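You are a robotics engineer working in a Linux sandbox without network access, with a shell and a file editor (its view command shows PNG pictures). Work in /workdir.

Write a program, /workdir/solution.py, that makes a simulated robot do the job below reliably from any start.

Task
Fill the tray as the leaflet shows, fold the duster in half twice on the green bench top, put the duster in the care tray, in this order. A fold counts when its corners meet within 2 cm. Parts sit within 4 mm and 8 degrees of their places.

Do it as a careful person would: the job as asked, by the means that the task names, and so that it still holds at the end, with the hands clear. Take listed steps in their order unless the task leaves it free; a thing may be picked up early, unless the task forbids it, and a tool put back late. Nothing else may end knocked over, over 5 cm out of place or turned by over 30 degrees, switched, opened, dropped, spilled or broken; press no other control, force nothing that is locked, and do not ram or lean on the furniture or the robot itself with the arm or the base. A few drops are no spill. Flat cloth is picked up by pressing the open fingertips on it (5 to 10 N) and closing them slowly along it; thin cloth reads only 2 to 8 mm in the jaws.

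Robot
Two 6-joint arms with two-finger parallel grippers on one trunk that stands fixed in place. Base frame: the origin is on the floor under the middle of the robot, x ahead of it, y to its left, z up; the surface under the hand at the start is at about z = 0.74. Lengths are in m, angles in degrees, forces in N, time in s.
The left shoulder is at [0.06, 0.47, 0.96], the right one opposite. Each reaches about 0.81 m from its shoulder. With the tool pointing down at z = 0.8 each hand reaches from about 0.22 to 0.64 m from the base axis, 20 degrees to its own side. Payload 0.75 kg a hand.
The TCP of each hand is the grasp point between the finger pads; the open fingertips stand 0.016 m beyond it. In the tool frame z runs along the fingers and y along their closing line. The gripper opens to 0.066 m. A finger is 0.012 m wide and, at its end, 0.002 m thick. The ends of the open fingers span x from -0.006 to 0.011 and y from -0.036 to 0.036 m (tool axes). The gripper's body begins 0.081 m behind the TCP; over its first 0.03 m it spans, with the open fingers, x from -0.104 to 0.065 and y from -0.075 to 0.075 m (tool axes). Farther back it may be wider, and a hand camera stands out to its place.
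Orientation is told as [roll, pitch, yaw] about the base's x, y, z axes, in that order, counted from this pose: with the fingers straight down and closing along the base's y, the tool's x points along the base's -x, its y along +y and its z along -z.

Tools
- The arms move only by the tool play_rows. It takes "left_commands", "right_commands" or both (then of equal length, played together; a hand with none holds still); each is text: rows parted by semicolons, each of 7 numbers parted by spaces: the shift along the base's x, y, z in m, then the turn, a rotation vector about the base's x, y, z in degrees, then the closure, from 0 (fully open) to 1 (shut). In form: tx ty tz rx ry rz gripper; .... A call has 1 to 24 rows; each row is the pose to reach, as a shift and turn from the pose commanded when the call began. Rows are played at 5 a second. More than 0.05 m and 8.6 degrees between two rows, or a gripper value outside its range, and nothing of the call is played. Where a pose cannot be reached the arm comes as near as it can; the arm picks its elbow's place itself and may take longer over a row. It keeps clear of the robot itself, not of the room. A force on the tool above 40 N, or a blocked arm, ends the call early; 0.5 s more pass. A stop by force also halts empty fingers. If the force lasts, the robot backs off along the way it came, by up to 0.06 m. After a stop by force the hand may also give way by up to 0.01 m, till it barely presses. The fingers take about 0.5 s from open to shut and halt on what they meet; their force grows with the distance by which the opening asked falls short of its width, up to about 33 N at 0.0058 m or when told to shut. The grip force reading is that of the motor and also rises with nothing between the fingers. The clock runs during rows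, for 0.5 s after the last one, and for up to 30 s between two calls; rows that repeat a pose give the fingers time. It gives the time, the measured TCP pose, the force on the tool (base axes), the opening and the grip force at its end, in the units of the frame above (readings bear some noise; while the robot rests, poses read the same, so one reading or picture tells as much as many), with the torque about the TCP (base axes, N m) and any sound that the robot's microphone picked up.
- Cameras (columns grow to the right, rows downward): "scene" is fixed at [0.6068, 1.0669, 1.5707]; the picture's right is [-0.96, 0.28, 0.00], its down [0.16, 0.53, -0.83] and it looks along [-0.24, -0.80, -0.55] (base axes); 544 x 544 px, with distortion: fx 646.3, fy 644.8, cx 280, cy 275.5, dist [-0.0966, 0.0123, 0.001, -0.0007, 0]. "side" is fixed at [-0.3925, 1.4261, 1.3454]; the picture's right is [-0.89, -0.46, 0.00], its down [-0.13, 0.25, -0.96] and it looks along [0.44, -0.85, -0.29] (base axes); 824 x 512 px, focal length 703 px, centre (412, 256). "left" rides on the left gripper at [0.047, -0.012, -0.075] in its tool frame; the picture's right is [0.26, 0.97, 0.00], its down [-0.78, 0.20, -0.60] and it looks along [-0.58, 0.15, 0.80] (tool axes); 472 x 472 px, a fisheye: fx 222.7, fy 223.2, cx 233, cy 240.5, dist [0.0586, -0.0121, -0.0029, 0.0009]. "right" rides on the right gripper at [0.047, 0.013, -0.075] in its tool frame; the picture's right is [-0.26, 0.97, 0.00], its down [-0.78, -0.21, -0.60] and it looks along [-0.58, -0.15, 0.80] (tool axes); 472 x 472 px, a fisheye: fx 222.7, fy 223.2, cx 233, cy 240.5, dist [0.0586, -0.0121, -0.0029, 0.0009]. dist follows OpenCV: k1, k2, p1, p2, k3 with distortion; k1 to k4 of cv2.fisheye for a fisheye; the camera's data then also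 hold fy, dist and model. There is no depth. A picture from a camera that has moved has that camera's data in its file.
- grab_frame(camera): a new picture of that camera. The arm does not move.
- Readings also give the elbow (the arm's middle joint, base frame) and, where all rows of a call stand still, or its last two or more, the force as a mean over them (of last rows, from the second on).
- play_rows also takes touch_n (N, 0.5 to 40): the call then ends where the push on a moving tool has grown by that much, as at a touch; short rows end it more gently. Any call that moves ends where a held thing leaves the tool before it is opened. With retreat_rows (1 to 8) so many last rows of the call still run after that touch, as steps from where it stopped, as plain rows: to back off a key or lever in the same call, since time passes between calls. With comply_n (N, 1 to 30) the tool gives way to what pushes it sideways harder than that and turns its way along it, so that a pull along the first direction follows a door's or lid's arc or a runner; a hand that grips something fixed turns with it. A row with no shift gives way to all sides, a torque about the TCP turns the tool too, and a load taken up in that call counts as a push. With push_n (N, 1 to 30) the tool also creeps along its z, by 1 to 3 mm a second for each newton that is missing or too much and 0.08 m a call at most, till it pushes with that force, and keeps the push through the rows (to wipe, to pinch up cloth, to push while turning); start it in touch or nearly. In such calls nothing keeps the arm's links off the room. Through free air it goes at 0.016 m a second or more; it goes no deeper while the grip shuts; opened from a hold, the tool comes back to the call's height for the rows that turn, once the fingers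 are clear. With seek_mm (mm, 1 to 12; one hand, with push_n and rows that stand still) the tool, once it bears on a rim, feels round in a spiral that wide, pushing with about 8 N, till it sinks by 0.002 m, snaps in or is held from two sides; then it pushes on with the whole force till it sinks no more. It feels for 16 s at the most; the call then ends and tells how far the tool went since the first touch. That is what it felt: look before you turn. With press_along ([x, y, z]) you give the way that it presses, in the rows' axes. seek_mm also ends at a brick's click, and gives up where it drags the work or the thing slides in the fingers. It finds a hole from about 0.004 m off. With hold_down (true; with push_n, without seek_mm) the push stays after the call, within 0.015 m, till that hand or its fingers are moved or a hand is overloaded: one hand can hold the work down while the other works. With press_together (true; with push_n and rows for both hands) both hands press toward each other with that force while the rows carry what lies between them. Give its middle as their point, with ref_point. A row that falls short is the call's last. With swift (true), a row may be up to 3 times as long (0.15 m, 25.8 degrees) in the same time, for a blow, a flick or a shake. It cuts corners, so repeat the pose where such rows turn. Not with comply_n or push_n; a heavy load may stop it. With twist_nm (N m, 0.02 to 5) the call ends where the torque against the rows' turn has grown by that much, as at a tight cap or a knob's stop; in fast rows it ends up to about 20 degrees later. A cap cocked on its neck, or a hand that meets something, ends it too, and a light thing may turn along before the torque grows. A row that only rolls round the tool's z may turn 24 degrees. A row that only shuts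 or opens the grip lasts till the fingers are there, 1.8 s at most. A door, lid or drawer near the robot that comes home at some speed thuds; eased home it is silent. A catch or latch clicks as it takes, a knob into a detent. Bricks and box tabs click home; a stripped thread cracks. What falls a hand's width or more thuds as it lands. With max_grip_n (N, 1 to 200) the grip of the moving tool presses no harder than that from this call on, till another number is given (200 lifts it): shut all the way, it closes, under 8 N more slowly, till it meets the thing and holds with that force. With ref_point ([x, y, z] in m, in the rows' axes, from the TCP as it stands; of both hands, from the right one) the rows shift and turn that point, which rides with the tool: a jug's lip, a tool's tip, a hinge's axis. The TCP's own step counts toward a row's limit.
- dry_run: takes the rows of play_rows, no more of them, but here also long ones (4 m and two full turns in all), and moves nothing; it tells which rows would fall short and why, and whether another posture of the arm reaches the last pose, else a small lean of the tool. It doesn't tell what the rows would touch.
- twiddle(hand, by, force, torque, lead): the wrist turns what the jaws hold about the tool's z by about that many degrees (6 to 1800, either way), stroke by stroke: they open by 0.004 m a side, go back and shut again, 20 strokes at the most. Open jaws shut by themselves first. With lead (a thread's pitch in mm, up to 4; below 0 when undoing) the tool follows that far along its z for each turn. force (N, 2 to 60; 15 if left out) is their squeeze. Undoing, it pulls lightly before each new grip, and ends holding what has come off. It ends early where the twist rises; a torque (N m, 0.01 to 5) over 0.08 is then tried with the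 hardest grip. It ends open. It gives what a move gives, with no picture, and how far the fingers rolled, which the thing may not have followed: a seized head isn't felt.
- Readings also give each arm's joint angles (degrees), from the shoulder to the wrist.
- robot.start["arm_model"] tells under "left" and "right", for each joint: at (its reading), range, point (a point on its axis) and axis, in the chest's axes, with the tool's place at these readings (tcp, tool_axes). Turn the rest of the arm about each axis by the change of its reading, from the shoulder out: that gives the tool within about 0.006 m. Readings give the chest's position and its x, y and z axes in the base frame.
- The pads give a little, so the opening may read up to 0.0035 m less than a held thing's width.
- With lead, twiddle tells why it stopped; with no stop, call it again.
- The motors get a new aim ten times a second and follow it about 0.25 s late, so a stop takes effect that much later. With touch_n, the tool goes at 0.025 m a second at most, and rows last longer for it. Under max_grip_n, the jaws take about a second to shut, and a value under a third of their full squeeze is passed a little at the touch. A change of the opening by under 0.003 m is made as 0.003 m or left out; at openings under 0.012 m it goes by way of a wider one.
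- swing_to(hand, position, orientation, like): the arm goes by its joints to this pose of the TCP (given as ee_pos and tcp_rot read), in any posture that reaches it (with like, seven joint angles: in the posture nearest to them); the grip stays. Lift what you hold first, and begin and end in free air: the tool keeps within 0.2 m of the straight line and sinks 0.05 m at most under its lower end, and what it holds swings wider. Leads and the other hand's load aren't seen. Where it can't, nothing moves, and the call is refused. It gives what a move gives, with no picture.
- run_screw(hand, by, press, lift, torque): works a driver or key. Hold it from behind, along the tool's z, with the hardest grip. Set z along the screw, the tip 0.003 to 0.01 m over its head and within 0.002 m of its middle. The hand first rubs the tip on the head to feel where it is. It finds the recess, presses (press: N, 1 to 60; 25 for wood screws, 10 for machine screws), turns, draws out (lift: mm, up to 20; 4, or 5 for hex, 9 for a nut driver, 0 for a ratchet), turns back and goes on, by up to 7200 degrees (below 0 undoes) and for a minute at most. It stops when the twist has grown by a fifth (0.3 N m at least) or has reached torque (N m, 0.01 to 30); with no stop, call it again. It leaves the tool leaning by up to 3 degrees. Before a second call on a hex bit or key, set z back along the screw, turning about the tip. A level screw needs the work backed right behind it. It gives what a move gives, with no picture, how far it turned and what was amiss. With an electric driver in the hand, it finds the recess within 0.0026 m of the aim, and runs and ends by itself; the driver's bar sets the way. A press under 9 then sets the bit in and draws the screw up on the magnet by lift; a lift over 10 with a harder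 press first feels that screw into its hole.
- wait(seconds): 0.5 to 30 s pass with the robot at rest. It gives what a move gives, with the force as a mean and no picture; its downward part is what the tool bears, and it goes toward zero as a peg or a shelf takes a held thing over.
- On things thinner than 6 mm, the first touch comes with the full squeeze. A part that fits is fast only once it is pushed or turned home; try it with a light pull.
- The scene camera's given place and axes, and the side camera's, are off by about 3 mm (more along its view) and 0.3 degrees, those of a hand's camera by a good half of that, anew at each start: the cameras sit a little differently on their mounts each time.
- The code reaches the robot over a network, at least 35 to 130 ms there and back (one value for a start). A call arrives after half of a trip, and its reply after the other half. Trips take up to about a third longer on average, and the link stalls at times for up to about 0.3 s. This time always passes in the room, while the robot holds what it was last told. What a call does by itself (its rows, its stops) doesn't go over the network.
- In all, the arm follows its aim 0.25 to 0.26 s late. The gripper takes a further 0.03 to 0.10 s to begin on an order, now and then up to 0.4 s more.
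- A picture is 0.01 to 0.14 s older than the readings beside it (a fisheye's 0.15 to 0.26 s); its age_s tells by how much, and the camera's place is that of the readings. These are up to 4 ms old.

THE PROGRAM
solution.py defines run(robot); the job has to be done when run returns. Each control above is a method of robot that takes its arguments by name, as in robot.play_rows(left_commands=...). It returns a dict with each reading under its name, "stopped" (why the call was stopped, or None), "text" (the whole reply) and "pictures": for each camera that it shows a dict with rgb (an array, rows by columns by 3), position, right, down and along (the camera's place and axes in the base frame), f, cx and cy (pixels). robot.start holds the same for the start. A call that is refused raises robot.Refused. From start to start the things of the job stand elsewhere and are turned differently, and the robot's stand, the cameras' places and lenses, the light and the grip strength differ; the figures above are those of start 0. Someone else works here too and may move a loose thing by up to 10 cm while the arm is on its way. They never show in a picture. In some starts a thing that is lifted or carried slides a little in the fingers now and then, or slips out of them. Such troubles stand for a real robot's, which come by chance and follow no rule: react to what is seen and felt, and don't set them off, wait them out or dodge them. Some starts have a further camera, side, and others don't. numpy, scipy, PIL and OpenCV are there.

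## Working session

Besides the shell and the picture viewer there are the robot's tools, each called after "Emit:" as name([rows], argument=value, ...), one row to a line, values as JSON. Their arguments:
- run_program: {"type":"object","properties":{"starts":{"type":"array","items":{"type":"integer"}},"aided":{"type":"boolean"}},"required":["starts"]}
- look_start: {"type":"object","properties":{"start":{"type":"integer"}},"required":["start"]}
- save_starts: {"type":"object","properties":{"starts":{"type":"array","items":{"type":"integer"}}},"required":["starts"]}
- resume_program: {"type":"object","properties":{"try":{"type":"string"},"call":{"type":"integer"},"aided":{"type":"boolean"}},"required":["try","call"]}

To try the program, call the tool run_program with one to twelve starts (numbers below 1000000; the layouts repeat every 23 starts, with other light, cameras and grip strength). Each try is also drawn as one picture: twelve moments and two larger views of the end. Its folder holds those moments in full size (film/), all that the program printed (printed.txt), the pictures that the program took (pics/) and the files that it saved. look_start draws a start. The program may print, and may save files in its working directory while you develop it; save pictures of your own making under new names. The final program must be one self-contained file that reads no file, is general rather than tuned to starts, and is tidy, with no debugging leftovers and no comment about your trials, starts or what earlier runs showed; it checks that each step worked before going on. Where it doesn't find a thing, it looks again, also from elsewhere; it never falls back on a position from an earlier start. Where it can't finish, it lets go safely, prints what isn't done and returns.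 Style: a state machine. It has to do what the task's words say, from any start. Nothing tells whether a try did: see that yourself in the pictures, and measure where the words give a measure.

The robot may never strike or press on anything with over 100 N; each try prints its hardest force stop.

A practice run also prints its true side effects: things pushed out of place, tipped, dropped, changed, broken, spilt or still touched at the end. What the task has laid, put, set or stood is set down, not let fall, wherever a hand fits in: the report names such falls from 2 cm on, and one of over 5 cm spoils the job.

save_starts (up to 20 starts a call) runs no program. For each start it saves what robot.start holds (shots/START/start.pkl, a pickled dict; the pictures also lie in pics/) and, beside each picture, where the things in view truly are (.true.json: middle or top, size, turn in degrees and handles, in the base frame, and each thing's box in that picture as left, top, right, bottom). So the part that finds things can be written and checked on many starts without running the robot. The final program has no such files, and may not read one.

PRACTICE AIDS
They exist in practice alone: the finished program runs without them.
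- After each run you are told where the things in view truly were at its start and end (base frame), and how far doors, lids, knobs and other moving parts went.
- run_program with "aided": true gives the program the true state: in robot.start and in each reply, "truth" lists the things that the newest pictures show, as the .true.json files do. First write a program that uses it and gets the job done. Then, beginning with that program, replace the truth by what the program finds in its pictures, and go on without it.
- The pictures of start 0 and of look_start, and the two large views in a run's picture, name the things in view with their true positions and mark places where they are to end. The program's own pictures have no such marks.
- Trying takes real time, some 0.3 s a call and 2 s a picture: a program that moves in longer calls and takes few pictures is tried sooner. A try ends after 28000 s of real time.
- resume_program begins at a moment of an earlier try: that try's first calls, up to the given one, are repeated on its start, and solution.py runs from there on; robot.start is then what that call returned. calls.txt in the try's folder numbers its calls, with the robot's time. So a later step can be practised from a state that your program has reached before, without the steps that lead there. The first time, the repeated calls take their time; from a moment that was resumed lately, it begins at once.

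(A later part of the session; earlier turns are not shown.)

View /workdir/dev/a.png

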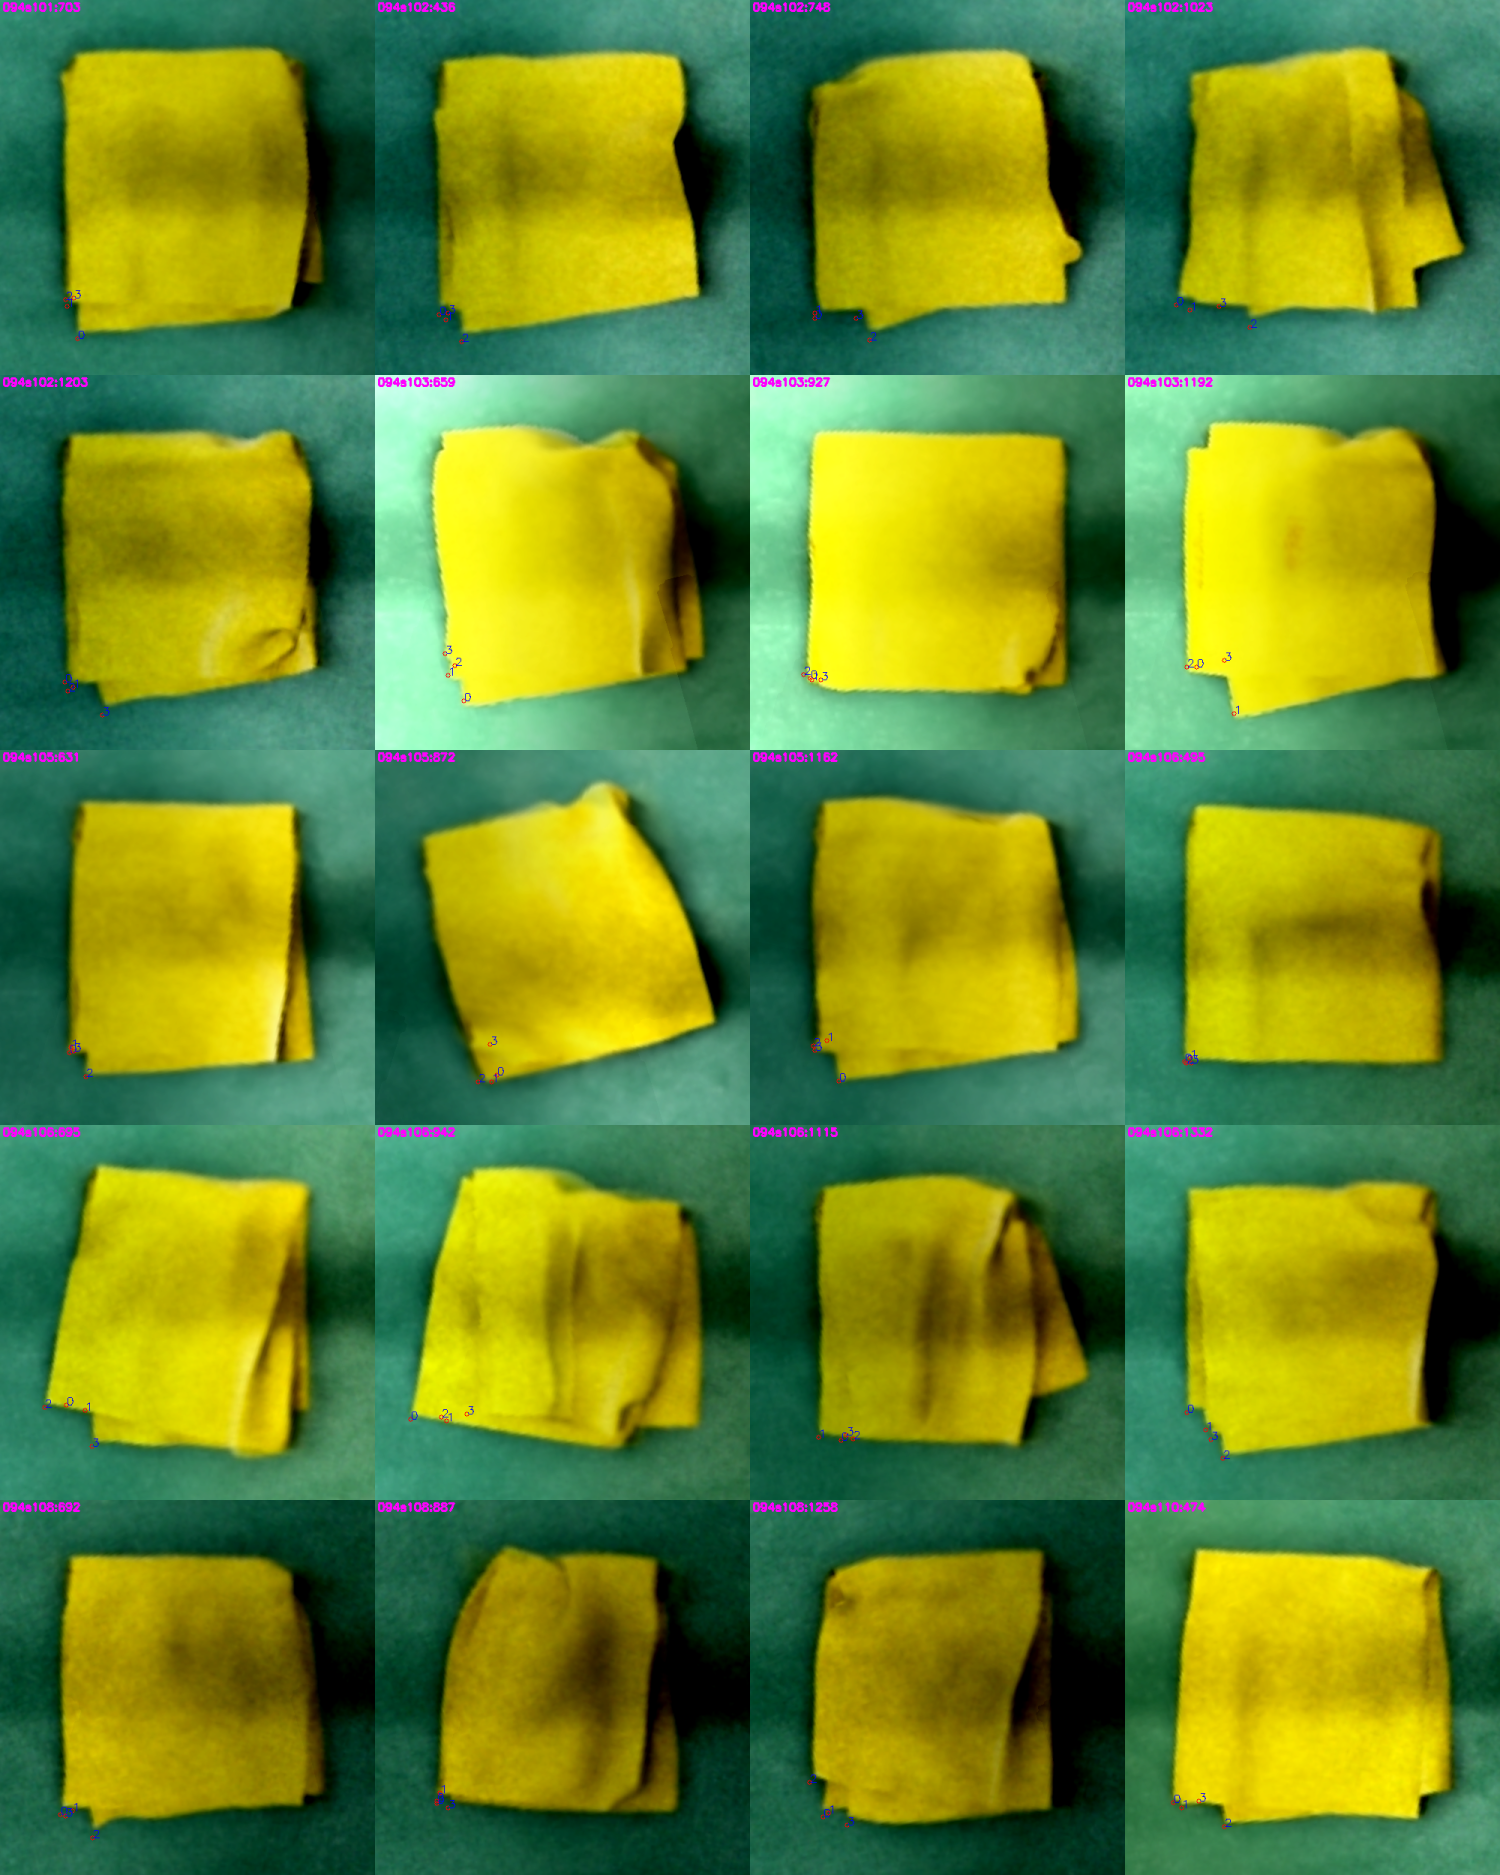

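```bash
cd /workdir; cat > dev/t66.py <<'EOF'
import json,glob,numpy as np
np.set_printoptions(precision=0,suppress=True,linewidth=200)
for f in sorted(glob.glob('/workdir/runs/*/trials.json')):
    for l in open(f):
        T=json.loads(l); c0,c1,c2=(np.array(T[k])*1e3 for k in('pre','shut','lifted'))
        o=np.argsort(c0[:,0]); ax=c0[o[2:]].mean(0)-c0[o[:2]].mean(0); ax/=np.linalg.norm(ax); ay=np.cross([0,0,1],ax)
        o=np.r_[sorted(o[:2],key=lambda k:-c0[k,2]),sorted(o[2:],key=lambda k:-c0[k,2])]; s=np.array([1,1,-1,-1])
        d1=((c1-c0)@ax)[o]*s; d2=((c2-c0)@ax)[o]*s; m=c0.mean(0)
        print(f[14:25],T['k'],'ins',np.array(T['insets'])*1e3,'push',T['push'],'sp',T['speed'],'op',T['open'],'F' if T['first'] else '-',T['used'],'w',(np.array(T['w1'])*1e3).round(1).tolist(),(np.array(T['w2'])*1e3).round(1).tolist(),'pre',((c0-m)@ax)[o],'shut',d1,'lift',d2,'slip',d2[[0,2]]-d2[[1,3]])
EOF
python dev/t66.py | cut -c1-230
```

```text
085_start37 0 ins [ 8. 22.] push 12 sp 0.003 op 0.066 - [22, 36] w [1.9, 3.5] [1.9, 3.2] pre [-147. -146.  143.  150.] shut [37. 33. 29. 30.] lift [33. 31. 31. 32.] slip [ 2. -2.]
085_start37 1 ins [14. 11.] push 18 sp 0.008 op 0.061 F [46, 10] w [8.1, 7.6] [2.2, 2.7] pre [-141. -140.  137.  144.] shut [36. 37. 21. 22.] lift [29. 30. 25. 25.] slip [-0. -0.]
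085_start37 2 ins [8. 6.] push 12 sp 0.008 op 0.061 - [46, 10] w [1.9, 2.4] [1.9, 2.2] pre [-141. -141.  137.  145.] shut [36. 33. 21. 24.] lift [29. 26. 23. 24.] slip [ 2. -1.]
085_start37 3 ins [29. 11.] push 12 sp 0.008 op 0.066 F [40, 20] w [5.7, 7.0] [2.7, 2.4] pre [-140. -140.  137.  143.] shut [40. 37. 35. 37.] lift [42. 27. 39. 42.] slip [16. -3.]
085_start37 4 ins [22. 11.] push 7 sp 0.003 op 0.066 - [22, 36] w [2.7, 2.4] [2.7, 2.4] pre [-143. -128.  135.  136.] shut [25. 29. 32. 30.] lift [20. 24. 38. 35.] slip [-4.  3.]
085_start37 0 ins [14. 16.] push 7 sp 0.003 op 0.066 - [22, 36] w [8.6, 2.4] [8.6, 2.4] pre [-144. -127.  133.  139.] shut [21. 31. 24. 24.] lift [16. 26. 23. 23.] slip [-10.   1.]
085_start37 0 ins [22. 22.] push 12 sp 0.008 op 0.066 F [22, 36] w [4.6, 8.6] [2.7, 8.1] pre [-150. -129.  137.  142.] shut [35. 41. 38. 37.] lift [23. 30. 33. 30.] slip [-7.  3.]
085_start37 0 ins [14. 29.] push 7 sp 0.008 op 0.066 - [22, 36] w [8.1, 6.2] [7.8, 2.4] pre [-148. -130.  136.  142.] shut [24. 31. 27. 28.] lift [20. 25. 27. 28.] slip [-6. -0.]
085_start37 0 ins [29. 11.] push 12 sp 0.008 op 0.066 - [22, 36] w [8.9, 8.1] [8.9, 2.4] pre [-151. -129.  137.  144.] shut [28. 33. 25. 25.] lift [21. 27. 25. 25.] slip [-5.  1.]
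085_start37 0 ins [29. 16.] push 12 sp 0.003 op 0.061 F [40, 20] w [3.0, 5.1] [3.0, 2.4] pre [-152. -127.  136.  144.] shut [29. 32. 23. 25.] lift [23. 24. 26. 28.] slip [-1. -2.]
085_start37 0 ins [ 8. 29.] push 18 sp 0.008 op 0.061 - [46, 10] w [8.4, 8.4] [2.2, 2.7] pre [-152. -128.  137.  144.] shut [30. 33. 20. 16.] lift [25. 29. 25. 24.] slip [-3.  2.]
085_start37 0 ins [29.  6.] push 7 sp 0.008 op 0.061 - [46, 10] w [3.0, 6.2] [3.0, 1.9] pre [-150. -131.  136.  145.] shut [29. 40. 34. 31.] lift [25. 36. 38. 34.] slip [-12.   4.]
085_start38 0 ins [ 8. 16.] push 7 sp 0.008 op 0.066 - [40, 20] w [3.0, 8.4] [3.0, 3.6] pre [-146. -146.  146.  146.] shut [32. 31. 34. 32.] lift [28. 27. 37. 37.] slip [1. 0.]
085_start38 1 ins [ 8. 29.] push 7 sp 0.008 op 0.066 - [46, 16] w [6.4, 2.8] [3.6, 2.8] pre [-143. -142.  143.  143.] shut [31. 30. 27. 23.] lift [27. 24. 31. 27.] slip [3. 4.]
085_start38 2 ins [29. 16.] push 18 sp 0.008 op 0.066 F [28, 39] w [5.2, 8.6] [2.8, 4.4] pre [-142. -144.  141.  145.] shut [41. 41. 36. 35.] lift [36. 34. 38. 37.] slip [2. 1.]
085_start38 3 ins [29. 22.] push 12 sp 0.003 op 0.066 - [32, 41] w [3.0, 4.0] [2.8, 3.6] pre [-135. -143.  136.  142.] shut [35. 35. 36. 32.] lift [26. 26. 33. 31.] slip [0. 2.]
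085_start38 4 ins [ 8. 11.] push 12 sp 0.008 op 0.061 - [22, 36] w [5.4, 11.6] [2.4, 11.0] pre [-128. -136.  131.  134.] shut [22. 27. 20. 25.] lift [14. 18. 23. 25.] slip [-4. -2.]
085_start38 5 ins [29. 16.] push 12 sp 0.003 op 0.066 F [44, 25] w [2.8, 5.6] [2.8, 4.0] pre [-131. -135.  132.  133.] shut [30. 35. 30. 29.] lift [20. 24. 35. 33.] slip [-4.  2.]
085_start38 0 ins [14.  6.] push 12 sp 0.003 op 0.066 - [40, 20] w [3.2, 3.6] [3.2, 3.6] pre [-132. -134.  132.  134.] shut [37. 37. 26. 18.] lift [29. 28. 27. 18.] slip [0. 9.]
085_start38 1 ins [14. 11.] push 7 sp 0.008 op 0.066 - [46, 13] w [3.0, 3.6] [2.8, 3.6] pre [-133. -135.  129.  138.] shut [28. 33. 20. 19.] lift [25. 29. 21. 19.] slip [-4.  2.]
085_start38 2 ins [29.  6.] push 18 sp 0.008 op 0.066 - [26, 38] w [2.8, 4.0] [2.8, 3.8] pre [-131. -132.  128.  135.] shut [40. 39. 28. 27.] lift [34. 33. 26. 25.] slip [1. 1.]
085_start38 3 ins [ 8. 29.] push 12 sp 0.003 op 0.061 - [32, 41] w [3.2, 3.2] [3.2, 3.2] pre [-128. -133.  128.  132.] shut [38. 25. 19. 13.] lift [27. 18. 23. 18.] slip [10.  6.]
085_start39 0 ins [29. 16.] push 7 sp 0.003 op 0.066 - [22, 36] w [2.7, 2.3] [2.7, 2.3] pre [-147. -146.  148.  145.] shut [31. 30. 29. 24.] lift [26. 26. 37. 30.] slip [-0.  7.]
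085_start39 1 ins [29. 16.] push 12 sp 0.003 op 0.061 - [24, 37] w [2.7, 2.7] [2.7, 2.7] pre [-144. -144.  142.  145.] shut [33. 32. 26. 25.] lift [26. 26. 33. 33.] slip [ 0. -1.]
085_start39 2 ins [22. 29.] push 12 sp 0.003 op 0.066 - [46, 16] w [2.7, 2.3] [2.7, 2.3] pre [-143. -143.  142.  144.] shut [39. 39. 21. 14.] lift [29. 30. 25. 18.] slip [-1.  7.]
085_start39 3 ins [14. 11.] push 12 sp 0.008 op 0.066 - [22, 36] w [2.7, 2.3] [2.7, 2.3] pre [-144. -144.  141.  147.] shut [38. 37. 22. 27.] lift [29. 27. 26. 30.] slip [ 2. -4.]
085_start39 4 ins [ 8. 16.] push 12 sp 0.003 op 0.066 F [46, 10] w [2.3, 9.7] [2.3, 9.7] pre [-142. -144.  142.  145.] shut [34. 37. 25. 25.] lift [29. 31. 23. 22.] slip [-2.  1.]
085_start39 5 ins [ 8. 29.] push 18 sp 0.008 op 0.066 - [24, 37] w [5.9, 2.7] [5.5, 2.3] pre [-143. -144.  142.  145.] shut [40. 40. 16. 16.] lift [30. 29. 27. 27.] slip [0. 0.]
085_start40 0 ins [22. 22.] push 7 sp 0.003 op 0.066 F [46, 10] w [3.2, 3.5] [3.2, 3.5] pre [-148. -146.  145.  149.] shut [32. 31. 33. 27.] lift [30. 28. 35. 27.] slip [1. 8.]
085_start40 1 ins [14. 22.] push 7 sp 0.003 op 0.066 - [22, 36] w [3.2, 2.9] [3.2, 2.9] pre [-146. -145.  141.  149.] shut [27. 28. 30. 31.] lift [25. 26. 31. 31.] slip [-0.  0.]
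085_start40 2 ins [22. 22.] push 18 sp 0.003 op 0.066 F [26, 38] w [8.0, 3.5] [2.9, 2.6] pre [-146. -145.  142.  149.] shut [33. 31. 25. 23.] lift [27. 25. 30. 26.] slip [2. 4.]
085_start40 3 ins [14. 22.] push 7 sp 0.008 op 0.066 - [24, 37] w [2.9, 2.6] [2.9, 2.6] pre [-143. -144.  138.  149.] shut [21. 29. 36. 32.] lift [17. 23. 40. 36.] slip [-6.  5.]
085_start42 0 ins [ 8. 22.] push 12 sp 0.008 op 0.066 - [46, 10] w [8.8, 3.9] [8.6, 2.6] pre [-141. -146.  146.  140.] shut [32. 32. 15. 10.] lift [22. 21. 25. 16.] slip [1. 8.]
085_start42 1 ins [8. 6.] push 12 sp 0.003 op 0.066 - [46, 10] w [1.8, 2.1] [1.8, 2.1] pre [-135. -140.  137.  139.] shut [34. 37. 23. 19.] lift [32. 34. 23. 21.] slip [-2.  3.]
085_start42 2 ins [22.  6.] push 18 sp 0.008 op 0.066 - [22, 36] w [7.0, 4.4] [2.9, 2.1] pre [-136. -139.  138.  137.] shut [33. 33. 25. 25.] lift [19. 19. 33. 31.] slip [0. 2.]
085_start42 3 ins [29. 22.] push 12 sp 0.003 op 0.066 - [26, 38] w [3.6, 3.4] [3.4, 3.1] pre [-140. -143.  143.  141.] shut [29. 29. 32. 31.] lift [23. 22. 35. 33.] slip [1. 2.]
085_start42 4 ins [ 8. 16.] push 18 sp 0.008 op 0.061 - [46, 10] w [8.3, 2.6] [8.1, 2.6] pre [-140. -143.  142.  141.] shut [26. 26.  9.  7.] lift [22. 22. 17. 12.] slip [0. 5.]
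085_start42 5 ins [ 8. 22.] push 18 sp 0.008 op 0.066 - [46, 10] w [6.2, 6.2] [1.8, 2.3] pre [-140. -142.  138.  144.] shut [27. 28.  5.  4.] lift [24. 25. 14.  9.] slip [-1.  5.]
085_start43 0 ins [22. 22.] push 12 sp 0.008 op 0.066 - [26, 38] w [3.5, 2.7] [3.2, 2.7] pre [-147. -144.  146.  145.] shut [35. 35. 29. 27.] lift [26. 27. 35. 31.] slip [-1.  4.]
085_start43 1 ins [14. 16.] push 18 sp 0.008 op 0.061 - [46, 10] w [8.6, 2.7] [2.7, 2.7] pre [-143. -140.  139.  144.] shut [33. 35. 16. 16.] lift [20. 19. 25. 26.] slip [ 1. -1.]
085_start43 2 ins [14. 16.] push 12 sp 0.008 op 0.066 - [46, 10] w [2.4, 4.9] [2.4, 3.0] pre [-144. -141.  141.  143.] shut [31. 32. 20. 20.] lift [25. 26. 26. 23.] slip [-1.  3.]
085_start43 3 ins [ 8. 11.] push 18 sp 0.008 op 0.061 F [22, 36] w [8.6, 8.4] [8.4, 8.4] pre [-146. -141.  143.  145.] shut [33. 23. 15. 14.] lift [24. 15. 25. 23.] slip [9. 2.]
085_start43 4 ins [14. 11.] push 12 sp 0.003 op 0.066 - [46, 10] w [2.2, 3.0] [2.2, 3.0] pre [-140. -144.  141.  143.] shut [29. 32. 23. 21.] lift [19. 22. 29. 25.] slip [-3.  4.]
085_start43 5 ins [14. 16.] push 18 sp 0.003 op 0.061 - [40, 20] w [2.7, 7.6] [2.7, 7.3] pre [-140. -142.  140.  142.] shut [30. 29. 18. 12.] lift [23. 21. 23. 14.] slip [1. 8.]
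085_start43 0 ins [29. 29.] push 7 sp 0.008 op 0.066 - [32, 41] w [2.4, 2.4] [2.4, 2.4] pre [-139. -142.  135.  146.] shut [29. 32. 16. 22.] lift [23. 25. 18. 24.] slip [-2. -6.]
085_start43 1 ins [8. 6.] push 7 sp 0.008 op 0.061 - [22, 36] w [2.2, 2.7] [2.2, 2.4] pre [-142. -142.  145.  139.] shut [29. 22. 22.  5.] lift [25. 17. 29. 11.] slip [ 8. 18.]
085_start43 2 ins [22.  6.] push 18 sp 0.008 op 0.066 F [40, 20] w [2.4, 8.6] [2.4, 2.4] pre [-141. -131.  143.  130.] shut [38. 38. 25. 31.] lift [33. 34. 31. 36.] slip [-1. -5.]
085_start43 3 ins [22. 11.] push 18 sp 0.003 op 0.066 - [22, 36] w [2.7, 2.4] [2.7, 2.4] pre [-140. -130.  141.  128.] shut [40. 35. 16. 19.] lift [34. 29. 18. 21.] slip [ 4. -3.]
085_start43 4 ins [14. 16.] push 7 sp 0.008 op 0.066 F [44, 22] w [2.7, 2.7] [2.7, 2.7] pre [-137. -129.  139.  127.] shut [41. 44. 27. 29.] lift [38. 43. 26. 28.] slip [-5. -3.]
085_start43 5 ins [22. 16.] push 18 sp 0.008 op 0.066 - [44, 25] w [7.8, 2.7] [7.8, 2.7] pre [-136. -126.  137.  125.] shut [41. 40. 15. 22.] lift [35. 33. 14. 20.] slip [ 2. -6.]
085_start44 0 ins [22.  6.] push 18 sp 0.008 op 0.066 - [22, 36] w [6.6, 2.0] [3.0, 2.0] pre [-146. -143.  143.  146.] shut [56. 54. 16.  8.] lift [48. 46. 23. 15.] slip [2. 8.]
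085_start44 1 ins [22.  6.] push 18 sp 0.003 op 0.066 - [22, 36] w [3.0, 2.6] [3.0, 2.6] pre [-141. -139.  145.  135.] shut [48. 46. 10. 10.] lift [41. 38. 12. 13.] slip [ 3. -1.]
085_start44 2 ins [14. 22.] push 18 sp 0.003 op 0.066 - [46, 19] w [3.0, 3.3] [3.0, 3.3] pre [-137. -137.  143.  131.] shut [42. 40. 24. 25.] lift [26. 25. 30. 32.] slip [ 1. -2.]
085_start44 3 ins [14. 29.] push 18 sp 0.003 op 0.066 F [42, 21] w [3.0, 2.6] [3.0, 2.6] pre [-139. -137.  145.  131.] shut [36. 35. 25. 24.] lift [27. 27. 31. 29.] slip [-0.  2.]
085_start44 4 ins [22. 22.] push 7 sp 0.003 op 0.066 F [44, 22] w [3.0, 2.3] [3.0, 2.3] pre [-138. -140.  146.  133.] shut [42. 43. 19. 19.] lift [33. 33. 26. 26.] slip [ 0. -0.]
085_start44 5 ins [29.  6.] push 18 sp 0.003 op 0.066 - [26, 38] w [6.3, 7.9] [6.3, 7.3] pre [-140. -141.  147.  134.] shut [41. 43. 22. 23.] lift [31. 33. 31. 30.] slip [-2.  1.]
085_start44 0 ins [29. 11.] push 7 sp 0.008 op 0.061 - [46, 16] w [2.6, 3.0] [2.6, 3.0] pre [-138. -138.  145.  132.] shut [37. 38. 15. 23.] lift [33. 33. 16. 25.] slip [-0. -8.]
085_start44 1 ins [22. 22.] push 7 sp 0.003 op 0.066 F [26, 38] w [8.6, 2.6] [8.3, 2.6] pre [-137. -136.  145.  129.] shut [35. 35. 23. 21.] lift [26. 26. 29. 26.] slip [-0.  3.]
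085_start44 2 ins [14. 22.] push 12 sp 0.008 op 0.061 - [24, 37] w [8.6, 2.3] [8.6, 2.3] pre [-137. -136.  143.  130.] shut [35. 35. 18. 18.] lift [28. 29. 22. 23.] slip [-0. -1.]
085_start44 3 ins [14. 29.] push 12 sp 0.003 op 0.061 F [44, 22] w [6.6, 3.3] [4.3, 3.0] pre [-131. -130.  138.  124.] shut [37. 41. 23. 23.] lift [29. 33. 29. 28.] slip [-3.  1.]
085_start45 0 ins [29. 16.] push 18 sp 0.003 op 0.066 - [46, 10] w [2.7, 2.9] [2.7, 2.7] pre [-150. -144.  146.  148.] shut [55. 52. 14. 15.] lift [45. 42. 20. 21.] slip [ 3. -1.]
085_start45 1 ins [22. 16.] push 12 sp 0.003 op 0.066 - [46, 16] w [3.6, 2.7] [3.6, 2.7] pre [-138. -135.  138.  135.] shut [44. 40. 14. 13.] lift [36. 32. 19. 17.] slip [4. 2.]
085_start45 2 ins [14. 16.] push 12 sp 0.003 op 0.066 - [40, 20] w [2.1, 3.4] [2.1, 2.9] pre [-142. -142.  143.  141.] shut [35. 40. 28. 29.] lift [26. 31. 30. 30.] slip [-5. -0.]
085_start45 3 ins [ 8. 22.] push 18 sp 0.003 op 0.066 - [46, 10] w [3.2, 2.3] [3.2, 2.3] pre [-145. -141.  144.  142.] shut [41. 43. 11. 10.] lift [32. 33. 18. 17.] slip [-1.  1.]
085_start45 4 ins [14. 29.] push 18 sp 0.003 op 0.066 F [44, 28] w [4.0, 7.3] [2.3, 6.9] pre [-139. -135.  138.  136.] shut [44. 47. 22. 22.] lift [36. 39. 28. 27.] slip [-3.  1.]
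085_start45 5 ins [14.  6.] push 7 sp 0.008 op 0.066 F [42, 21] w [2.3, 2.3] [2.3, 2.3] pre [-142. -136.  139.  139.] shut [39. 43. 27. 28.] lift [28. 31. 29. 29.] slip [-3. -0.]
085_start46 0 ins [22. 29.] push 7 sp 0.008 op 0.066 - [26, 38] w [3.2, 2.3] [2.9, 2.3] pre [-144. -146.  147.  143.] shut [31. 30. 29. 26.] lift [28. 26. 34. 32.] slip [2. 2.]
085_start46 1 ins [ 8. 29.] push 18 sp 0.008 op 0.066 - [40, 20] w [2.1, 6.9] [2.1, 2.3] pre [-144. -147.  147.  144.] shut [40. 39. 26. 25.] lift [35. 32. 31. 30.] slip [2. 1.]
085_start46 2 ins [ 8. 16.] push 12 sp 0.003 op 0.066 - [46, 10] w [1.9, 2.5] [1.9, 2.5] pre [-141. -146.  145.  143.] shut [39. 39. 24. 22.] lift [33. 33. 26. 25.] slip [0. 1.]
085_start46 3 ins [22. 22.] push 18 sp 0.008 op 0.066 - [44, 22] w [6.7, 4.0] [2.7, 3.6] pre [-140. -145.  143.  142.] shut [38. 38. 20. 20.] lift [34. 43. 26. 26.] slip [-9. -0.]
085_start47 0 ins [ 8. 22.] push 12 sp 0.003 op 0.066 F [22, 36] w [2.0, 3.5] [2.0, 3.5] pre [-147. -146.  144.  149.] shut [37. 36. 24. 16.] lift [25. 24. 36. 26.] slip [ 1. 10.]
085_start47 1 ins [ 8. 29.] push 12 sp 0.008 op 0.061 - [22, 36] w [7.0, 2.6] [2.0, 2.6] pre [-137. -143.  132.  148.] shut [30. 31. 21. 24.] lift [19. 21. 22. 26.] slip [-2. -4.]
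085_start47 2 ins [ 8. 16.] push 12 sp 0.008 op 0.066 - [46, 10] w [1.7, 2.3] [1.7, 2.3] pre [-145. -140.  136.  148.] shut [37. 35. 28. 28.] lift [26. 23. 24. 22.] slip [3. 2.]
085_start47 3 ins [29. 16.] push 18 sp 0.003 op 0.066 - [40, 20] w [2.6, 4.6] [2.6, 2.3] pre [-140. -138.  133.  146.] shut [51. 44. 29. 34.] lift [44. 36. 32. 35.] slip [ 8. -3.]
085_start47 4 ins [14. 11.] push 12 sp 0.003 op 0.066 F [46, 10] w [2.3, 7.8] [2.3, 7.5] pre [-135. -137.  130.  142.] shut [40. 33. 27. 32.] lift [24. 17. 32. 34.] slip [ 7. -2.]
085_start47 5 ins [ 8. 22.] push 7 sp 0.008 op 0.066 F [40, 20] w [8.7, 8.7] [8.7, 8.4] pre [-136. -134.  131.  140.] shut [33. 33. 30. 25.] lift [23. 24. 30. 25.] slip [-0.  5.]
085_start47 0 ins [14. 22.] push 18 sp 0.003 op 0.061 - [46, 10] w [2.3, 2.3] [2.3, 2.3] pre [-138. -134.  129.  143.] shut [52. 48. 26. 21.] lift [45. 43. 28. 24.] slip [2. 4.]
085_start47 1 ins [29. 22.] push 12 sp 0.003 op 0.066 - [44, 25] w [7.5, 2.3] [7.2, 2.3] pre [-135. -131.  125.  142.] shut [32. 36. 27. 26.] lift [22. 26. 26. 26.] slip [-4.  0.]
085_start47 2 ins [14. 16.] push 12 sp 0.003 op 0.061 - [46, 10] w [2.3, 2.3] [2.3, 2.3] pre [-142. -135.  130.  146.] shut [40. 29. 28. 20.] lift [29. 17. 36. 25.] slip [12. 12.]
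085_start47 3 ins [ 8. 22.] push 12 sp 0.008 op 0.066 - [40, 20] w [3.2, 2.6] [2.6, 2.3] pre [-137. -130.  122.  145.] shut [16. 14.  8. 10.] lift [ 6.  4. 19. 20.] slip [ 2. -1.]
085_start47 4 ins [22. 29.] push 7 sp 0.003 op 0.066 - [28, 39] w [8.4, 2.3] [8.1, 2.3] pre [-136. -132.  124.  145.] shut [29. 31. 21. 22.] lift [20. 21. 24. 26.] slip [-1. -2.]
085_start47 5 ins [ 8. 11.] push 18 sp 0.008 op 0.066 - [22, 36] w [6.7, 7.8] [1.7, 7.5] pre [-141. -135.  128.  148.] shut [35. 30. 26. 26.] lift [29. 26. 33. 34.] slip [ 3. -1.]
```

```bash
cd /workdir; cat > dev/t66.py <<'EOF'
import json,glob,numpy as np
np.set_printoptions(precision=0,suppress=True,linewidth=200)
for f in sorted(glob.glob('/workdir/runs/*/trials.json')):
    o0=None
    for l in open(f):
        T=json.loads(l); c0,c1,c2=(np.array(T[k])*1e3 for k in('pre','shut','lifted'))
        o=np.argsort(c0[:,0]); ax=c0[o[2:]].mean(0)-c0[o[:2]].mean(0); ax/=np.linalg.norm(ax); ay=np.cross([0,0,1],ax)
        o=np.r_[sorted(o[:2],key=lambda k:-c0[k,2]),sorted(o[2:],key=lambda k:-c0[k,2])]; s=np.array([-1,-1,1,1])
        m=np.array(T['tips2'][0])*1e3; m0=np.array(T['tips0'][0])*1e3
        d2=((c2-m)@ax)[o]*s; d0=((c0-m0)@ax)[o]*s; d1=((c1-np.array(T['tips1'][0])*1e3)@ax)[o]*s
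        print(f[18:26],T['k'],'ins %2.0f'%(T['insets'][0]*1e3),'push %2d'%T['push'],'slow' if T['speed']<0.005 else 'fast','%.0f'%(T['open']*1e3),'F' if T['first'] else '-','lean',T['used'][0],'w %.1f %.1f'%(T['w1'][0]*1e3,T['w2'][0]*1e3),'pre',d0,'shut',d1,'lift',d2,'top %.0f bottom %.0f'%(d2[[0,2]].sum(),d2[[1,3]].sum()),'z',(c2[o,2]-740))
EOF
python dev/t66.py | cut -c1-230
```

```text
start37/ 0 ins  8 push 12 slow 66 - lean 22 w 1.9 1.9 pre [155. 154. 135. 142.] shut [120. 124. 104. 110.] lift [116. 118. 110. 115.] top 226 bottom 233 z [2. 1. 6. 7.]
start37/ 1 ins 14 push 18 fast 61 F lean 46 w 8.1 2.2 pre [153. 151. 125. 132.] shut [119. 117. 102. 108.] lift [118. 116. 106. 113.] top 224 bottom 229 z [1. 1. 7. 6.]
start37/ 2 ins  8 push 12 fast 61 - lean 46 w 1.9 1.9 pre [150. 150. 127. 135.] shut [116. 119. 104. 109.] lift [117. 120. 108. 115.] top 226 bottom 235 z [1. 1. 7. 7.]
start37/ 3 ins 29 push 12 fast 66 F lean 40 w 5.7 2.7 pre [147. 147. 130. 136.] shut [108. 112.  94.  98.] lift [101. 117.  94.  97.] top 196 bottom 214 z [1. 1. 8. 8.]
start37/ 4 ins 22 push  7 slow 66 - lean 22 w 2.7 2.7 pre [146. 132. 131. 133.] shut [123. 105.  97. 101.] lift [122. 104.  96. 101.] top 219 bottom 205 z [1. 1. 9. 8.]
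start37/ 0 ins 14 push  7 slow 66 - lean 22 w 8.6 8.6 pre [153. 136. 124. 130.] shut [134. 107.  99. 104.] lift [133. 106. 105. 112.] top 238 bottom 217 z [1. 1. 8. 7.]
start37/ 0 ins 22 push 12 fast 66 F lean 22 w 4.6 2.7 pre [155. 134. 132. 137.] shut [120.  93.  94. 100.] lift [127. 100. 104. 113.] top 231 bottom 212 z [1. 1. 9. 7.]
start37/ 0 ins 14 push  7 fast 66 - lean 22 w 8.1 7.8 pre [154. 135. 130. 137.] shut [132. 106. 101. 107.] lift [131. 106. 106. 113.] top 237 bottom 219 z [1. 1. 8. 7.]
start37/ 0 ins 29 push 12 fast 66 - lean 22 w 8.9 8.9 pre [156. 134. 132. 140.] shut [129. 102. 106. 113.] lift [131. 104. 110. 118.] top 241 bottom 222 z [1. 1. 8. 6.]
start37/ 0 ins 29 push 12 slow 61 F lean 40 w 3.0 3.0 pre [157. 132. 131. 139.] shut [129. 101. 107. 113.] lift [130. 104. 108. 115.] top 238 bottom 219 z [ 1.  1. 10.  9.]
start37/ 0 ins  8 push 18 fast 61 - lean 46 w 8.4 2.2 pre [160. 136. 129. 136.] shut [133. 106. 106. 118.] lift [131. 104. 107. 116.] top 238 bottom 220 z [1. 1. 9. 6.]
start37/ 0 ins 29 push  7 fast 61 - lean 46 w 3.0 3.0 pre [157. 138. 129. 139.] shut [129.  99.  94. 107.] lift [130. 100.  94. 107.] top 224 bottom 207 z [1. 1. 9. 4.]
start38/ 0 ins  8 push  7 fast 66 - lean 40 w 3.0 3.0 pre [143. 142. 150. 149.] shut [110. 111. 116. 118.] lift [111. 112. 117. 116.] top 227 bottom 228 z [17.  1.  4.  1.]
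start38/ 1 ins  8 push  7 fast 66 - lean 46 w 6.4 3.6 pre [141. 141. 144. 144.] shut [111. 111. 117. 120.] lift [109. 111. 119. 123.] top 228 bottom 234 z [20.  1.  4.  1.]
start38/ 2 ins 29 push 18 fast 66 F lean 28 w 5.2 2.8 pre [141. 142. 142. 147.] shut [100. 102. 105. 111.] lift [ 97. 101. 112. 118.] top 209 bottom 219 z [15.  1.  3.  1.]
start38/ 3 ins 29 push 12 slow 66 - lean 32 w 3.0 2.8 pre [133. 141. 138. 143.] shut [ 99. 107. 100. 111.] lift [101. 109. 110. 118.] top 212 bottom 227 z [19.  1.  2.  1.]
start38/ 4 ins  8 push 12 fast 61 - lean 22 w 5.4 2.4 pre [127. 135. 132. 136.] shut [104. 107. 113. 112.] lift [105. 109. 117. 118.] top 222 bottom 227 z [19.  1.  3.  1.]
start38/ 5 ins 29 push 12 slow 66 F lean 44 w 2.8 2.8 pre [130. 134. 133. 133.] shut [103. 102. 100. 102.] lift [105. 105. 103. 106.] top 208 bottom 210 z [18.  1.  4.  1.]
start38/ 0 ins 14 push 12 slow 66 - lean 40 w 3.2 3.2 pre [131. 132. 133. 135.] shut [ 95.  96. 106. 117.] lift [ 96.  98. 113. 123.] top 209 bottom 221 z [18.  1.  2.  1.]
start38/ 1 ins 14 push  7 fast 66 - lean 46 w 3.0 2.8 pre [132. 133. 130. 139.] shut [107. 104. 106. 117.] lift [106. 104. 110. 121.] top 216 bottom 225 z [18.  1.  2.  1.]
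start38/ 2 ins 29 push 18 fast 66 - lean 26 w 2.8 2.8 pre [129. 130. 130. 137.] shut [ 92.  93. 100. 108.] lift [ 94.  96. 105. 114.] top 199 bottom 209 z [16.  1.  2.  1.]
start38/ 3 ins  8 push 12 slow 61 - lean 32 w 3.2 3.2 pre [127. 132. 129. 133.] shut [ 92. 111. 106. 116.] lift [ 95. 110. 110. 120.] top 205 bottom 230 z [13.  1.  2.  1.]
start39/ 0 ins 29 push  7 slow 66 - lean 22 w 2.7 2.7 pre [156. 155. 139. 136.] shut [124. 123. 111. 114.] lift [123. 122. 109. 113.] top 233 bottom 235 z [1. 1. 3. 3.]
start39/ 1 ins 29 push 12 slow 61 - lean 24 w 2.7 2.7 pre [154. 153. 133. 136.] shut [122. 122. 107. 110.] lift [122. 121. 106. 108.] top 228 bottom 229 z [2. 1. 3. 3.]
start39/ 2 ins 22 push 12 slow 66 - lean 46 w 2.7 2.7 pre [154. 153. 131. 134.] shut [120. 119. 105. 114.] lift [122. 121. 109. 118.] top 231 bottom 239 z [1. 1. 3. 4.]
start39/ 3 ins 14 push 12 fast 66 - lean 22 w 2.7 2.7 pre [153. 153. 132. 138.] shut [118. 118. 108. 109.] lift [119. 121. 111. 114.] top 230 bottom 235 z [3. 1. 3. 3.]
start39/ 4 ins  8 push 12 slow 66 F lean 46 w 2.3 2.3 pre [155. 157. 129. 132.] shut [123. 121. 102. 106.] lift [121. 120. 112. 116.] top 232 bottom 236 z [2. 1. 3. 3.]
start39/ 5 ins  8 push 18 fast 66 - lean 24 w 5.9 5.5 pre [157. 157. 128. 131.] shut [124. 124. 105. 108.] lift [123. 124. 105. 108.] top 229 bottom 232 z [2. 1. 3. 3.]
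start40/ 0 ins 22 push  7 slow 66 F lean 46 w 3.2 3.2 pre [152. 150. 141. 144.] shut [120. 119. 109. 118.] lift [119. 118. 110. 121.] top 229 bottom 239 z [5. 1. 4. 4.]
start40/ 1 ins 14 push  7 slow 66 - lean 22 w 3.2 3.2 pre [151. 150. 136. 144.] shut [122. 120. 108. 115.] lift [120. 119. 110. 119.] top 231 bottom 237 z [5. 1. 5. 4.]
start40/ 2 ins 22 push 18 slow 66 F lean 26 w 8.0 2.9 pre [153. 152. 136. 143.] shut [121. 121. 110. 119.] lift [119. 120. 113. 124.] top 232 bottom 244 z [5. 1. 4. 2.]
start40/ 3 ins 14 push  7 fast 66 - lean 24 w 2.9 2.9 pre [148. 149. 133. 145.] shut [127. 121.  96. 112.] lift [127. 121.  97. 113.] top 224 bottom 235 z [4. 1. 4. 3.]
start42/ 0 ins  8 push 12 fast 66 - lean 46 w 8.8 8.6 pre [136. 141. 151. 145.] shut [103. 108. 137. 135.] lift [108. 114. 133. 135.] top 241 bottom 249 z [2. 1. 6. 1.]
start42/ 1 ins  8 push 12 slow 66 - lean 46 w 1.8 1.8 pre [133. 137. 139. 141.] shut [102. 105. 113. 118.] lift [ 99. 102. 118. 122.] top 217 bottom 225 z [2. 1. 4. 1.]
start42/ 2 ins 22 push 18 fast 66 - lean 22 w 7.0 2.9 pre [130. 133. 144. 143.] shut [100. 103. 116. 115.] lift [104. 107. 118. 119.] top 222 bottom 226 z [2. 1. 5. 1.]
start42/ 3 ins 29 push 12 slow 66 - lean 26 w 3.6 3.4 pre [134. 137. 149. 147.] shut [106. 108. 116. 115.] lift [107. 111. 118. 118.] top 225 bottom 229 z [2. 1. 5. 1.]
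start42/ 4 ins  8 push 18 fast 61 - lean 46 w 8.3 8.1 pre [136. 140. 146. 145.] shut [109. 113. 137. 139.] lift [107. 110. 137. 141.] top 244 bottom 251 z [2. 1. 5. 1.]
start42/ 5 ins  8 push 18 fast 66 - lean 46 w 6.2 1.8 pre [138. 141. 140. 145.] shut [108. 109. 138. 144.] lift [106. 108. 134. 144.] top 240 bottom 252 z [2. 1. 3. 1.]
start43/ 0 ins 22 push 12 fast 66 - lean 26 w 3.5 3.2 pre [148. 146. 145. 144.] shut [115. 112. 115. 115.] lift [114. 110. 117. 121.] top 232 bottom 231 z [13.  9.  3.  2.]
start43/ 1 ins 14 push 18 fast 61 - lean 46 w 8.6 2.7 pre [149. 146. 133. 138.] shut [117. 112. 116. 120.] lift [120. 118. 117. 120.] top 237 bottom 238 z [11.  9.  3.  2.]
start43/ 2 ins 14 push 12 fast 66 - lean 46 w 2.4 2.4 pre [148. 145. 137. 138.] shut [116. 112. 118. 119.] lift [115. 111. 119. 123.] top 234 bottom 235 z [11.  8.  2.  1.]
start43/ 3 ins  8 push 18 fast 61 F lean 22 w 8.6 8.4 pre [148. 143. 141. 143.] shut [121. 126. 120. 123.] lift [121. 125. 119. 123.] top 241 bottom 248 z [10.  9.  2.  1.]
start43/ 4 ins 14 push 12 slow 66 - lean 46 w 2.2 2.2 pre [139. 144. 141. 143.] shut [111. 113. 117. 121.] lift [115. 115. 118. 124.] top 233 bottom 239 z [11.  9.  3.  1.]
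start43/ 5 ins 14 push 18 slow 61 - lean 40 w 2.7 2.7 pre [145. 147. 135. 137.] shut [116. 119. 116. 124.] lift [116. 119. 118. 129.] top 234 bottom 248 z [10.  8.  2.  1.]
start43/ 0 ins 29 push  7 fast 66 - lean 32 w 2.4 2.4 pre [138. 141. 137. 147.] shut [111. 111. 118. 123.] lift [114. 115. 119. 124.] top 233 bottom 239 z [11.  9.  2.  1.]
start43/ 1 ins  8 push  7 fast 61 - lean 22 w 2.2 2.2 pre [142. 143. 144. 139.] shut [116. 124. 120. 131.] lift [113. 121. 120. 132.] top 233 bottom 254 z [6. 9. 1. 2.]
start43/ 2 ins 22 push 18 fast 66 F lean 40 w 2.4 2.4 pre [144. 135. 139. 126.] shut [107.  98. 113.  94.] lift [104.  94. 115.  97.] top 220 bottom 191 z [10.  6.  2.  1.]
start43/ 3 ins 22 push 18 slow 66 - lean 22 w 2.7 2.7 pre [142. 131. 140. 127.] shut [114. 107. 113.  97.] lift [114. 107. 116. 100.] top 230 bottom 208 z [9. 6. 2. 1.]
start43/ 4 ins 14 push  7 fast 66 F lean 44 w 2.7 2.7 pre [136. 129. 139. 128.] shut [ 95.  85. 111.  98.] lift [ 95.  83. 116. 102.] top 212 bottom 185 z [9. 4. 2. 1.]
start43/ 5 ins 22 push 18 fast 66 - lean 44 w 7.8 7.8 pre [140. 130. 133. 121.] shut [107.  97. 111.  92.] lift [108. 100. 116.  98.] top 224 bottom 197 z [10.  3.  1.  1.]
start44/ 0 ins 22 push 18 fast 66 - lean 22 w 6.6 3.0 pre [147. 144. 142. 145.] shut [ 97.  96. 120. 130.] lift [ 97.  96. 121. 132.] top 218 bottom 228 z [1. 1. 5. 8.]
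start44/ 1 ins 22 push 18 slow 66 - lean 22 w 3.0 3.0 pre [142. 140. 143. 133.] shut [103. 103. 124. 114.] lift [105. 106. 127. 116.] top 232 bottom 222 z [1. 1. 8. 5.]
start44/ 2 ins 14 push 18 slow 66 - lean 46 w 3.0 3.0 pre [143. 143. 137. 125.] shut [101. 103. 113. 100.] lift [108. 109. 116. 102.] top 224 bottom 211 z [ 1.  1. 10.  3.]
start44/ 3 ins 14 push 18 slow 66 F lean 42 w 3.0 3.0 pre [145. 143. 139. 125.] shut [110. 109. 114. 101.] lift [111. 109. 116. 104.] top 226 bottom 212 z [ 1.  2. 10.  4.]
start44/ 4 ins 22 push  7 slow 66 F lean 44 w 3.0 3.0 pre [144. 146. 140. 127.] shut [108. 109. 115. 102.] lift [107. 109. 117. 105.] top 225 bottom 214 z [ 2.  1. 10.  3.]
start44/ 5 ins 29 push 18 slow 66 - lean 26 w 6.3 6.3 pre [146. 147. 141. 128.] shut [106. 105. 118. 105.] lift [106. 105. 118. 106.] top 224 bottom 212 z [ 1.  1. 11.  4.]
start44/ 0 ins 29 push  7 fast 61 - lean 46 w 2.6 2.6 pre [142. 142. 141. 129.] shut [108. 107. 122. 101.] lift [109. 109. 124. 103.] top 234 bottom 213 z [ 1.  1. 12.  4.]
start44/ 1 ins 22 push  7 slow 66 F lean 26 w 8.6 8.3 pre [139. 138. 142. 126.] shut [105. 104. 118. 104.] lift [108. 107. 119. 106.] top 227 bottom 213 z [ 1.  1. 11.  3.]
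start44/ 2 ins 14 push 12 fast 61 - lean 24 w 8.6 8.6 pre [141. 140. 140. 127.] shut [113. 112. 116. 102.] lift [112. 111. 118. 105.] top 230 bottom 215 z [ 1.  1. 10.  3.]
start44/ 3 ins 14 push 12 slow 61 F lean 44 w 6.6 4.3 pre [134. 133. 135. 122.] shut [ 98.  94. 111.  98.] lift [ 98.  94. 113. 101.] top 211 bottom 194 z [ 1.  1. 11.  3.]
start45/ 0 ins 29 push 18 slow 66 - lean 46 w 2.7 2.7 pre [154. 148. 142. 144.] shut [109. 106. 118. 119.] lift [110. 107. 121. 122.] top 231 bottom 229 z [1. 1. 5. 2.]
start45/ 1 ins 22 push 12 slow 66 - lean 46 w 3.6 3.6 pre [137. 135. 139. 136.] shut [102. 103. 117. 115.] lift [100. 101. 121. 120.] top 221 bottom 222 z [2. 1. 5. 2.]
start45/ 2 ins 14 push 12 slow 66 - lean 40 w 2.1 2.1 pre [141. 140. 144. 143.] shut [108. 102. 114. 112.] lift [109. 103. 120. 119.] top 229 bottom 222 z [1. 1. 5. 2.]
start45/ 3 ins  8 push 18 slow 66 - lean 46 w 3.2 3.2 pre [148. 144. 141. 139.] shut [119. 113. 118. 117.] lift [118. 113. 121. 120.] top 239 bottom 233 z [1. 1. 5. 1.]
start45/ 4 ins 14 push 18 slow 66 F lean 44 w 4.0 2.3 pre [141. 136. 136. 135.] shut [100.  92. 112. 110.] lift [100.  92. 114. 113.] top 213 bottom 205 z [1. 1. 5. 1.]
start45/ 5 ins 14 push  7 fast 66 F lean 42 w 2.3 2.3 pre [137. 130. 144. 144.] shut [100.  88. 116. 116.] lift [104.  94. 121. 120.] top 224 bottom 215 z [2. 1. 5. 1.]
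start46/ 0 ins 22 push  7 fast 66 - lean 26 w 3.2 2.9 pre [145. 147. 146. 141.] shut [115. 118. 117. 115.] lift [112. 116. 117. 114.] top 229 bottom 230 z [11.  1.  5.  3.]
start46/ 1 ins  8 push 18 fast 66 - lean 40 w 2.1 2.1 pre [151. 154. 140. 137.] shut [112. 116. 113. 111.] lift [110. 115. 115. 113.] top 225 bottom 228 z [10.  1.  7.  5.]
start46/ 2 ins  8 push 12 slow 66 - lean 46 w 1.9 1.9 pre [147. 152. 139. 138.] shut [112. 118. 110. 111.] lift [113. 118. 114. 113.] top 227 bottom 232 z [9. 1. 5. 3.]
start46/ 3 ins 22 push 18 fast 66 - lean 44 w 6.7 2.7 pre [149. 154. 134. 133.] shut [112. 117. 112. 111.] lift [107. 103. 116. 115.] top 223 bottom 218 z [6. 1. 6. 4.]
start47/ 0 ins  8 push 12 slow 66 F lean 22 w 2.0 2.0 pre [156. 155. 135. 140.] shut [124. 124. 105. 119.] lift [123. 123. 106. 122.] top 230 bottom 245 z [ 6.  1. 12.  1.]
start47/ 1 ins  8 push 12 fast 61 - lean 22 w 7.0 2.0 pre [148. 153. 122. 137.] shut [119. 124.  99. 111.] lift [123. 127. 105. 117.] top 229 bottom 244 z [ 7.  1. 12.  1.]
start47/ 2 ins  8 push 12 fast 66 - lean 46 w 1.7 1.7 pre [156. 151. 125. 136.] shut [120. 117.  96. 108.] lift [122. 120. 109. 122.] top 231 bottom 243 z [ 5.  2. 11.  1.]
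start47/ 3 ins 29 push 18 slow 66 - lean 40 w 2.6 2.6 pre [153. 151. 120. 133.] shut [103. 109.  90.  98.] lift [103. 109.  94. 104.] top 197 bottom 213 z [ 6.  2. 11.  1.]
start47/ 4 ins 14 push 12 slow 66 F lean 46 w 2.3 2.3 pre [148. 150. 118. 130.] shut [109. 119.  89.  96.] lift [117. 126.  93. 102.] top 209 bottom 229 z [ 6.  2. 10.  1.]
start47/ 5 ins  8 push  7 fast 66 F lean 40 w 8.7 8.7 pre [145. 142. 122. 132.] shut [113. 111.  91. 105.] lift [118. 115.  96. 110.] top 214 bottom 225 z [ 6.  1. 12.  1.]
start47/ 0 ins 14 push 18 slow 61 - lean 46 w 2.3 2.3 pre [149. 145. 118. 132.] shut [106. 105.  84. 102.] lift [107. 105.  88. 106.] top 195 bottom 211 z [ 4.  1. 10.  1.]
start47/ 1 ins 29 push 12 slow 66 - lean 44 w 7.5 7.2 pre [147. 143. 113. 130.] shut [115. 107.  87. 104.] lift [119. 111.  93. 110.] top 212 bottom 221 z [5. 1. 9. 1.]
start47/ 2 ins 14 push 12 slow 61 - lean 46 w 2.3 2.3 pre [154. 147. 118. 134.] shut [116. 121.  87. 112.] lift [117. 122.  89. 117.] top 206 bottom 240 z [ 6.  1. 10.  1.]
start47/ 3 ins  8 push 12 fast 66 - lean 40 w 3.2 2.6 pre [149. 143. 109. 133.] shut [138. 134.  95. 117.] lift [137. 132.  97. 119.] top 233 bottom 251 z [5. 1. 9. 1.]
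start47/ 4 ins 22 push  7 slow 66 - lean 28 w 8.4 8.1 pre [145. 141. 115. 136.] shut [117. 111.  93. 114.] lift [119. 114.  96. 115.] top 215 bottom 230 z [5. 1. 9. 1.]
start47/ 5 ins  8 push 18 fast 66 - lean 22 w 6.7 1.7 pre [154. 148. 115. 135.] shut [121. 119.  87. 107.] lift [119. 116.  88. 107.] top 208 bottom 223 z [ 5.  1. 10.  1.]
```

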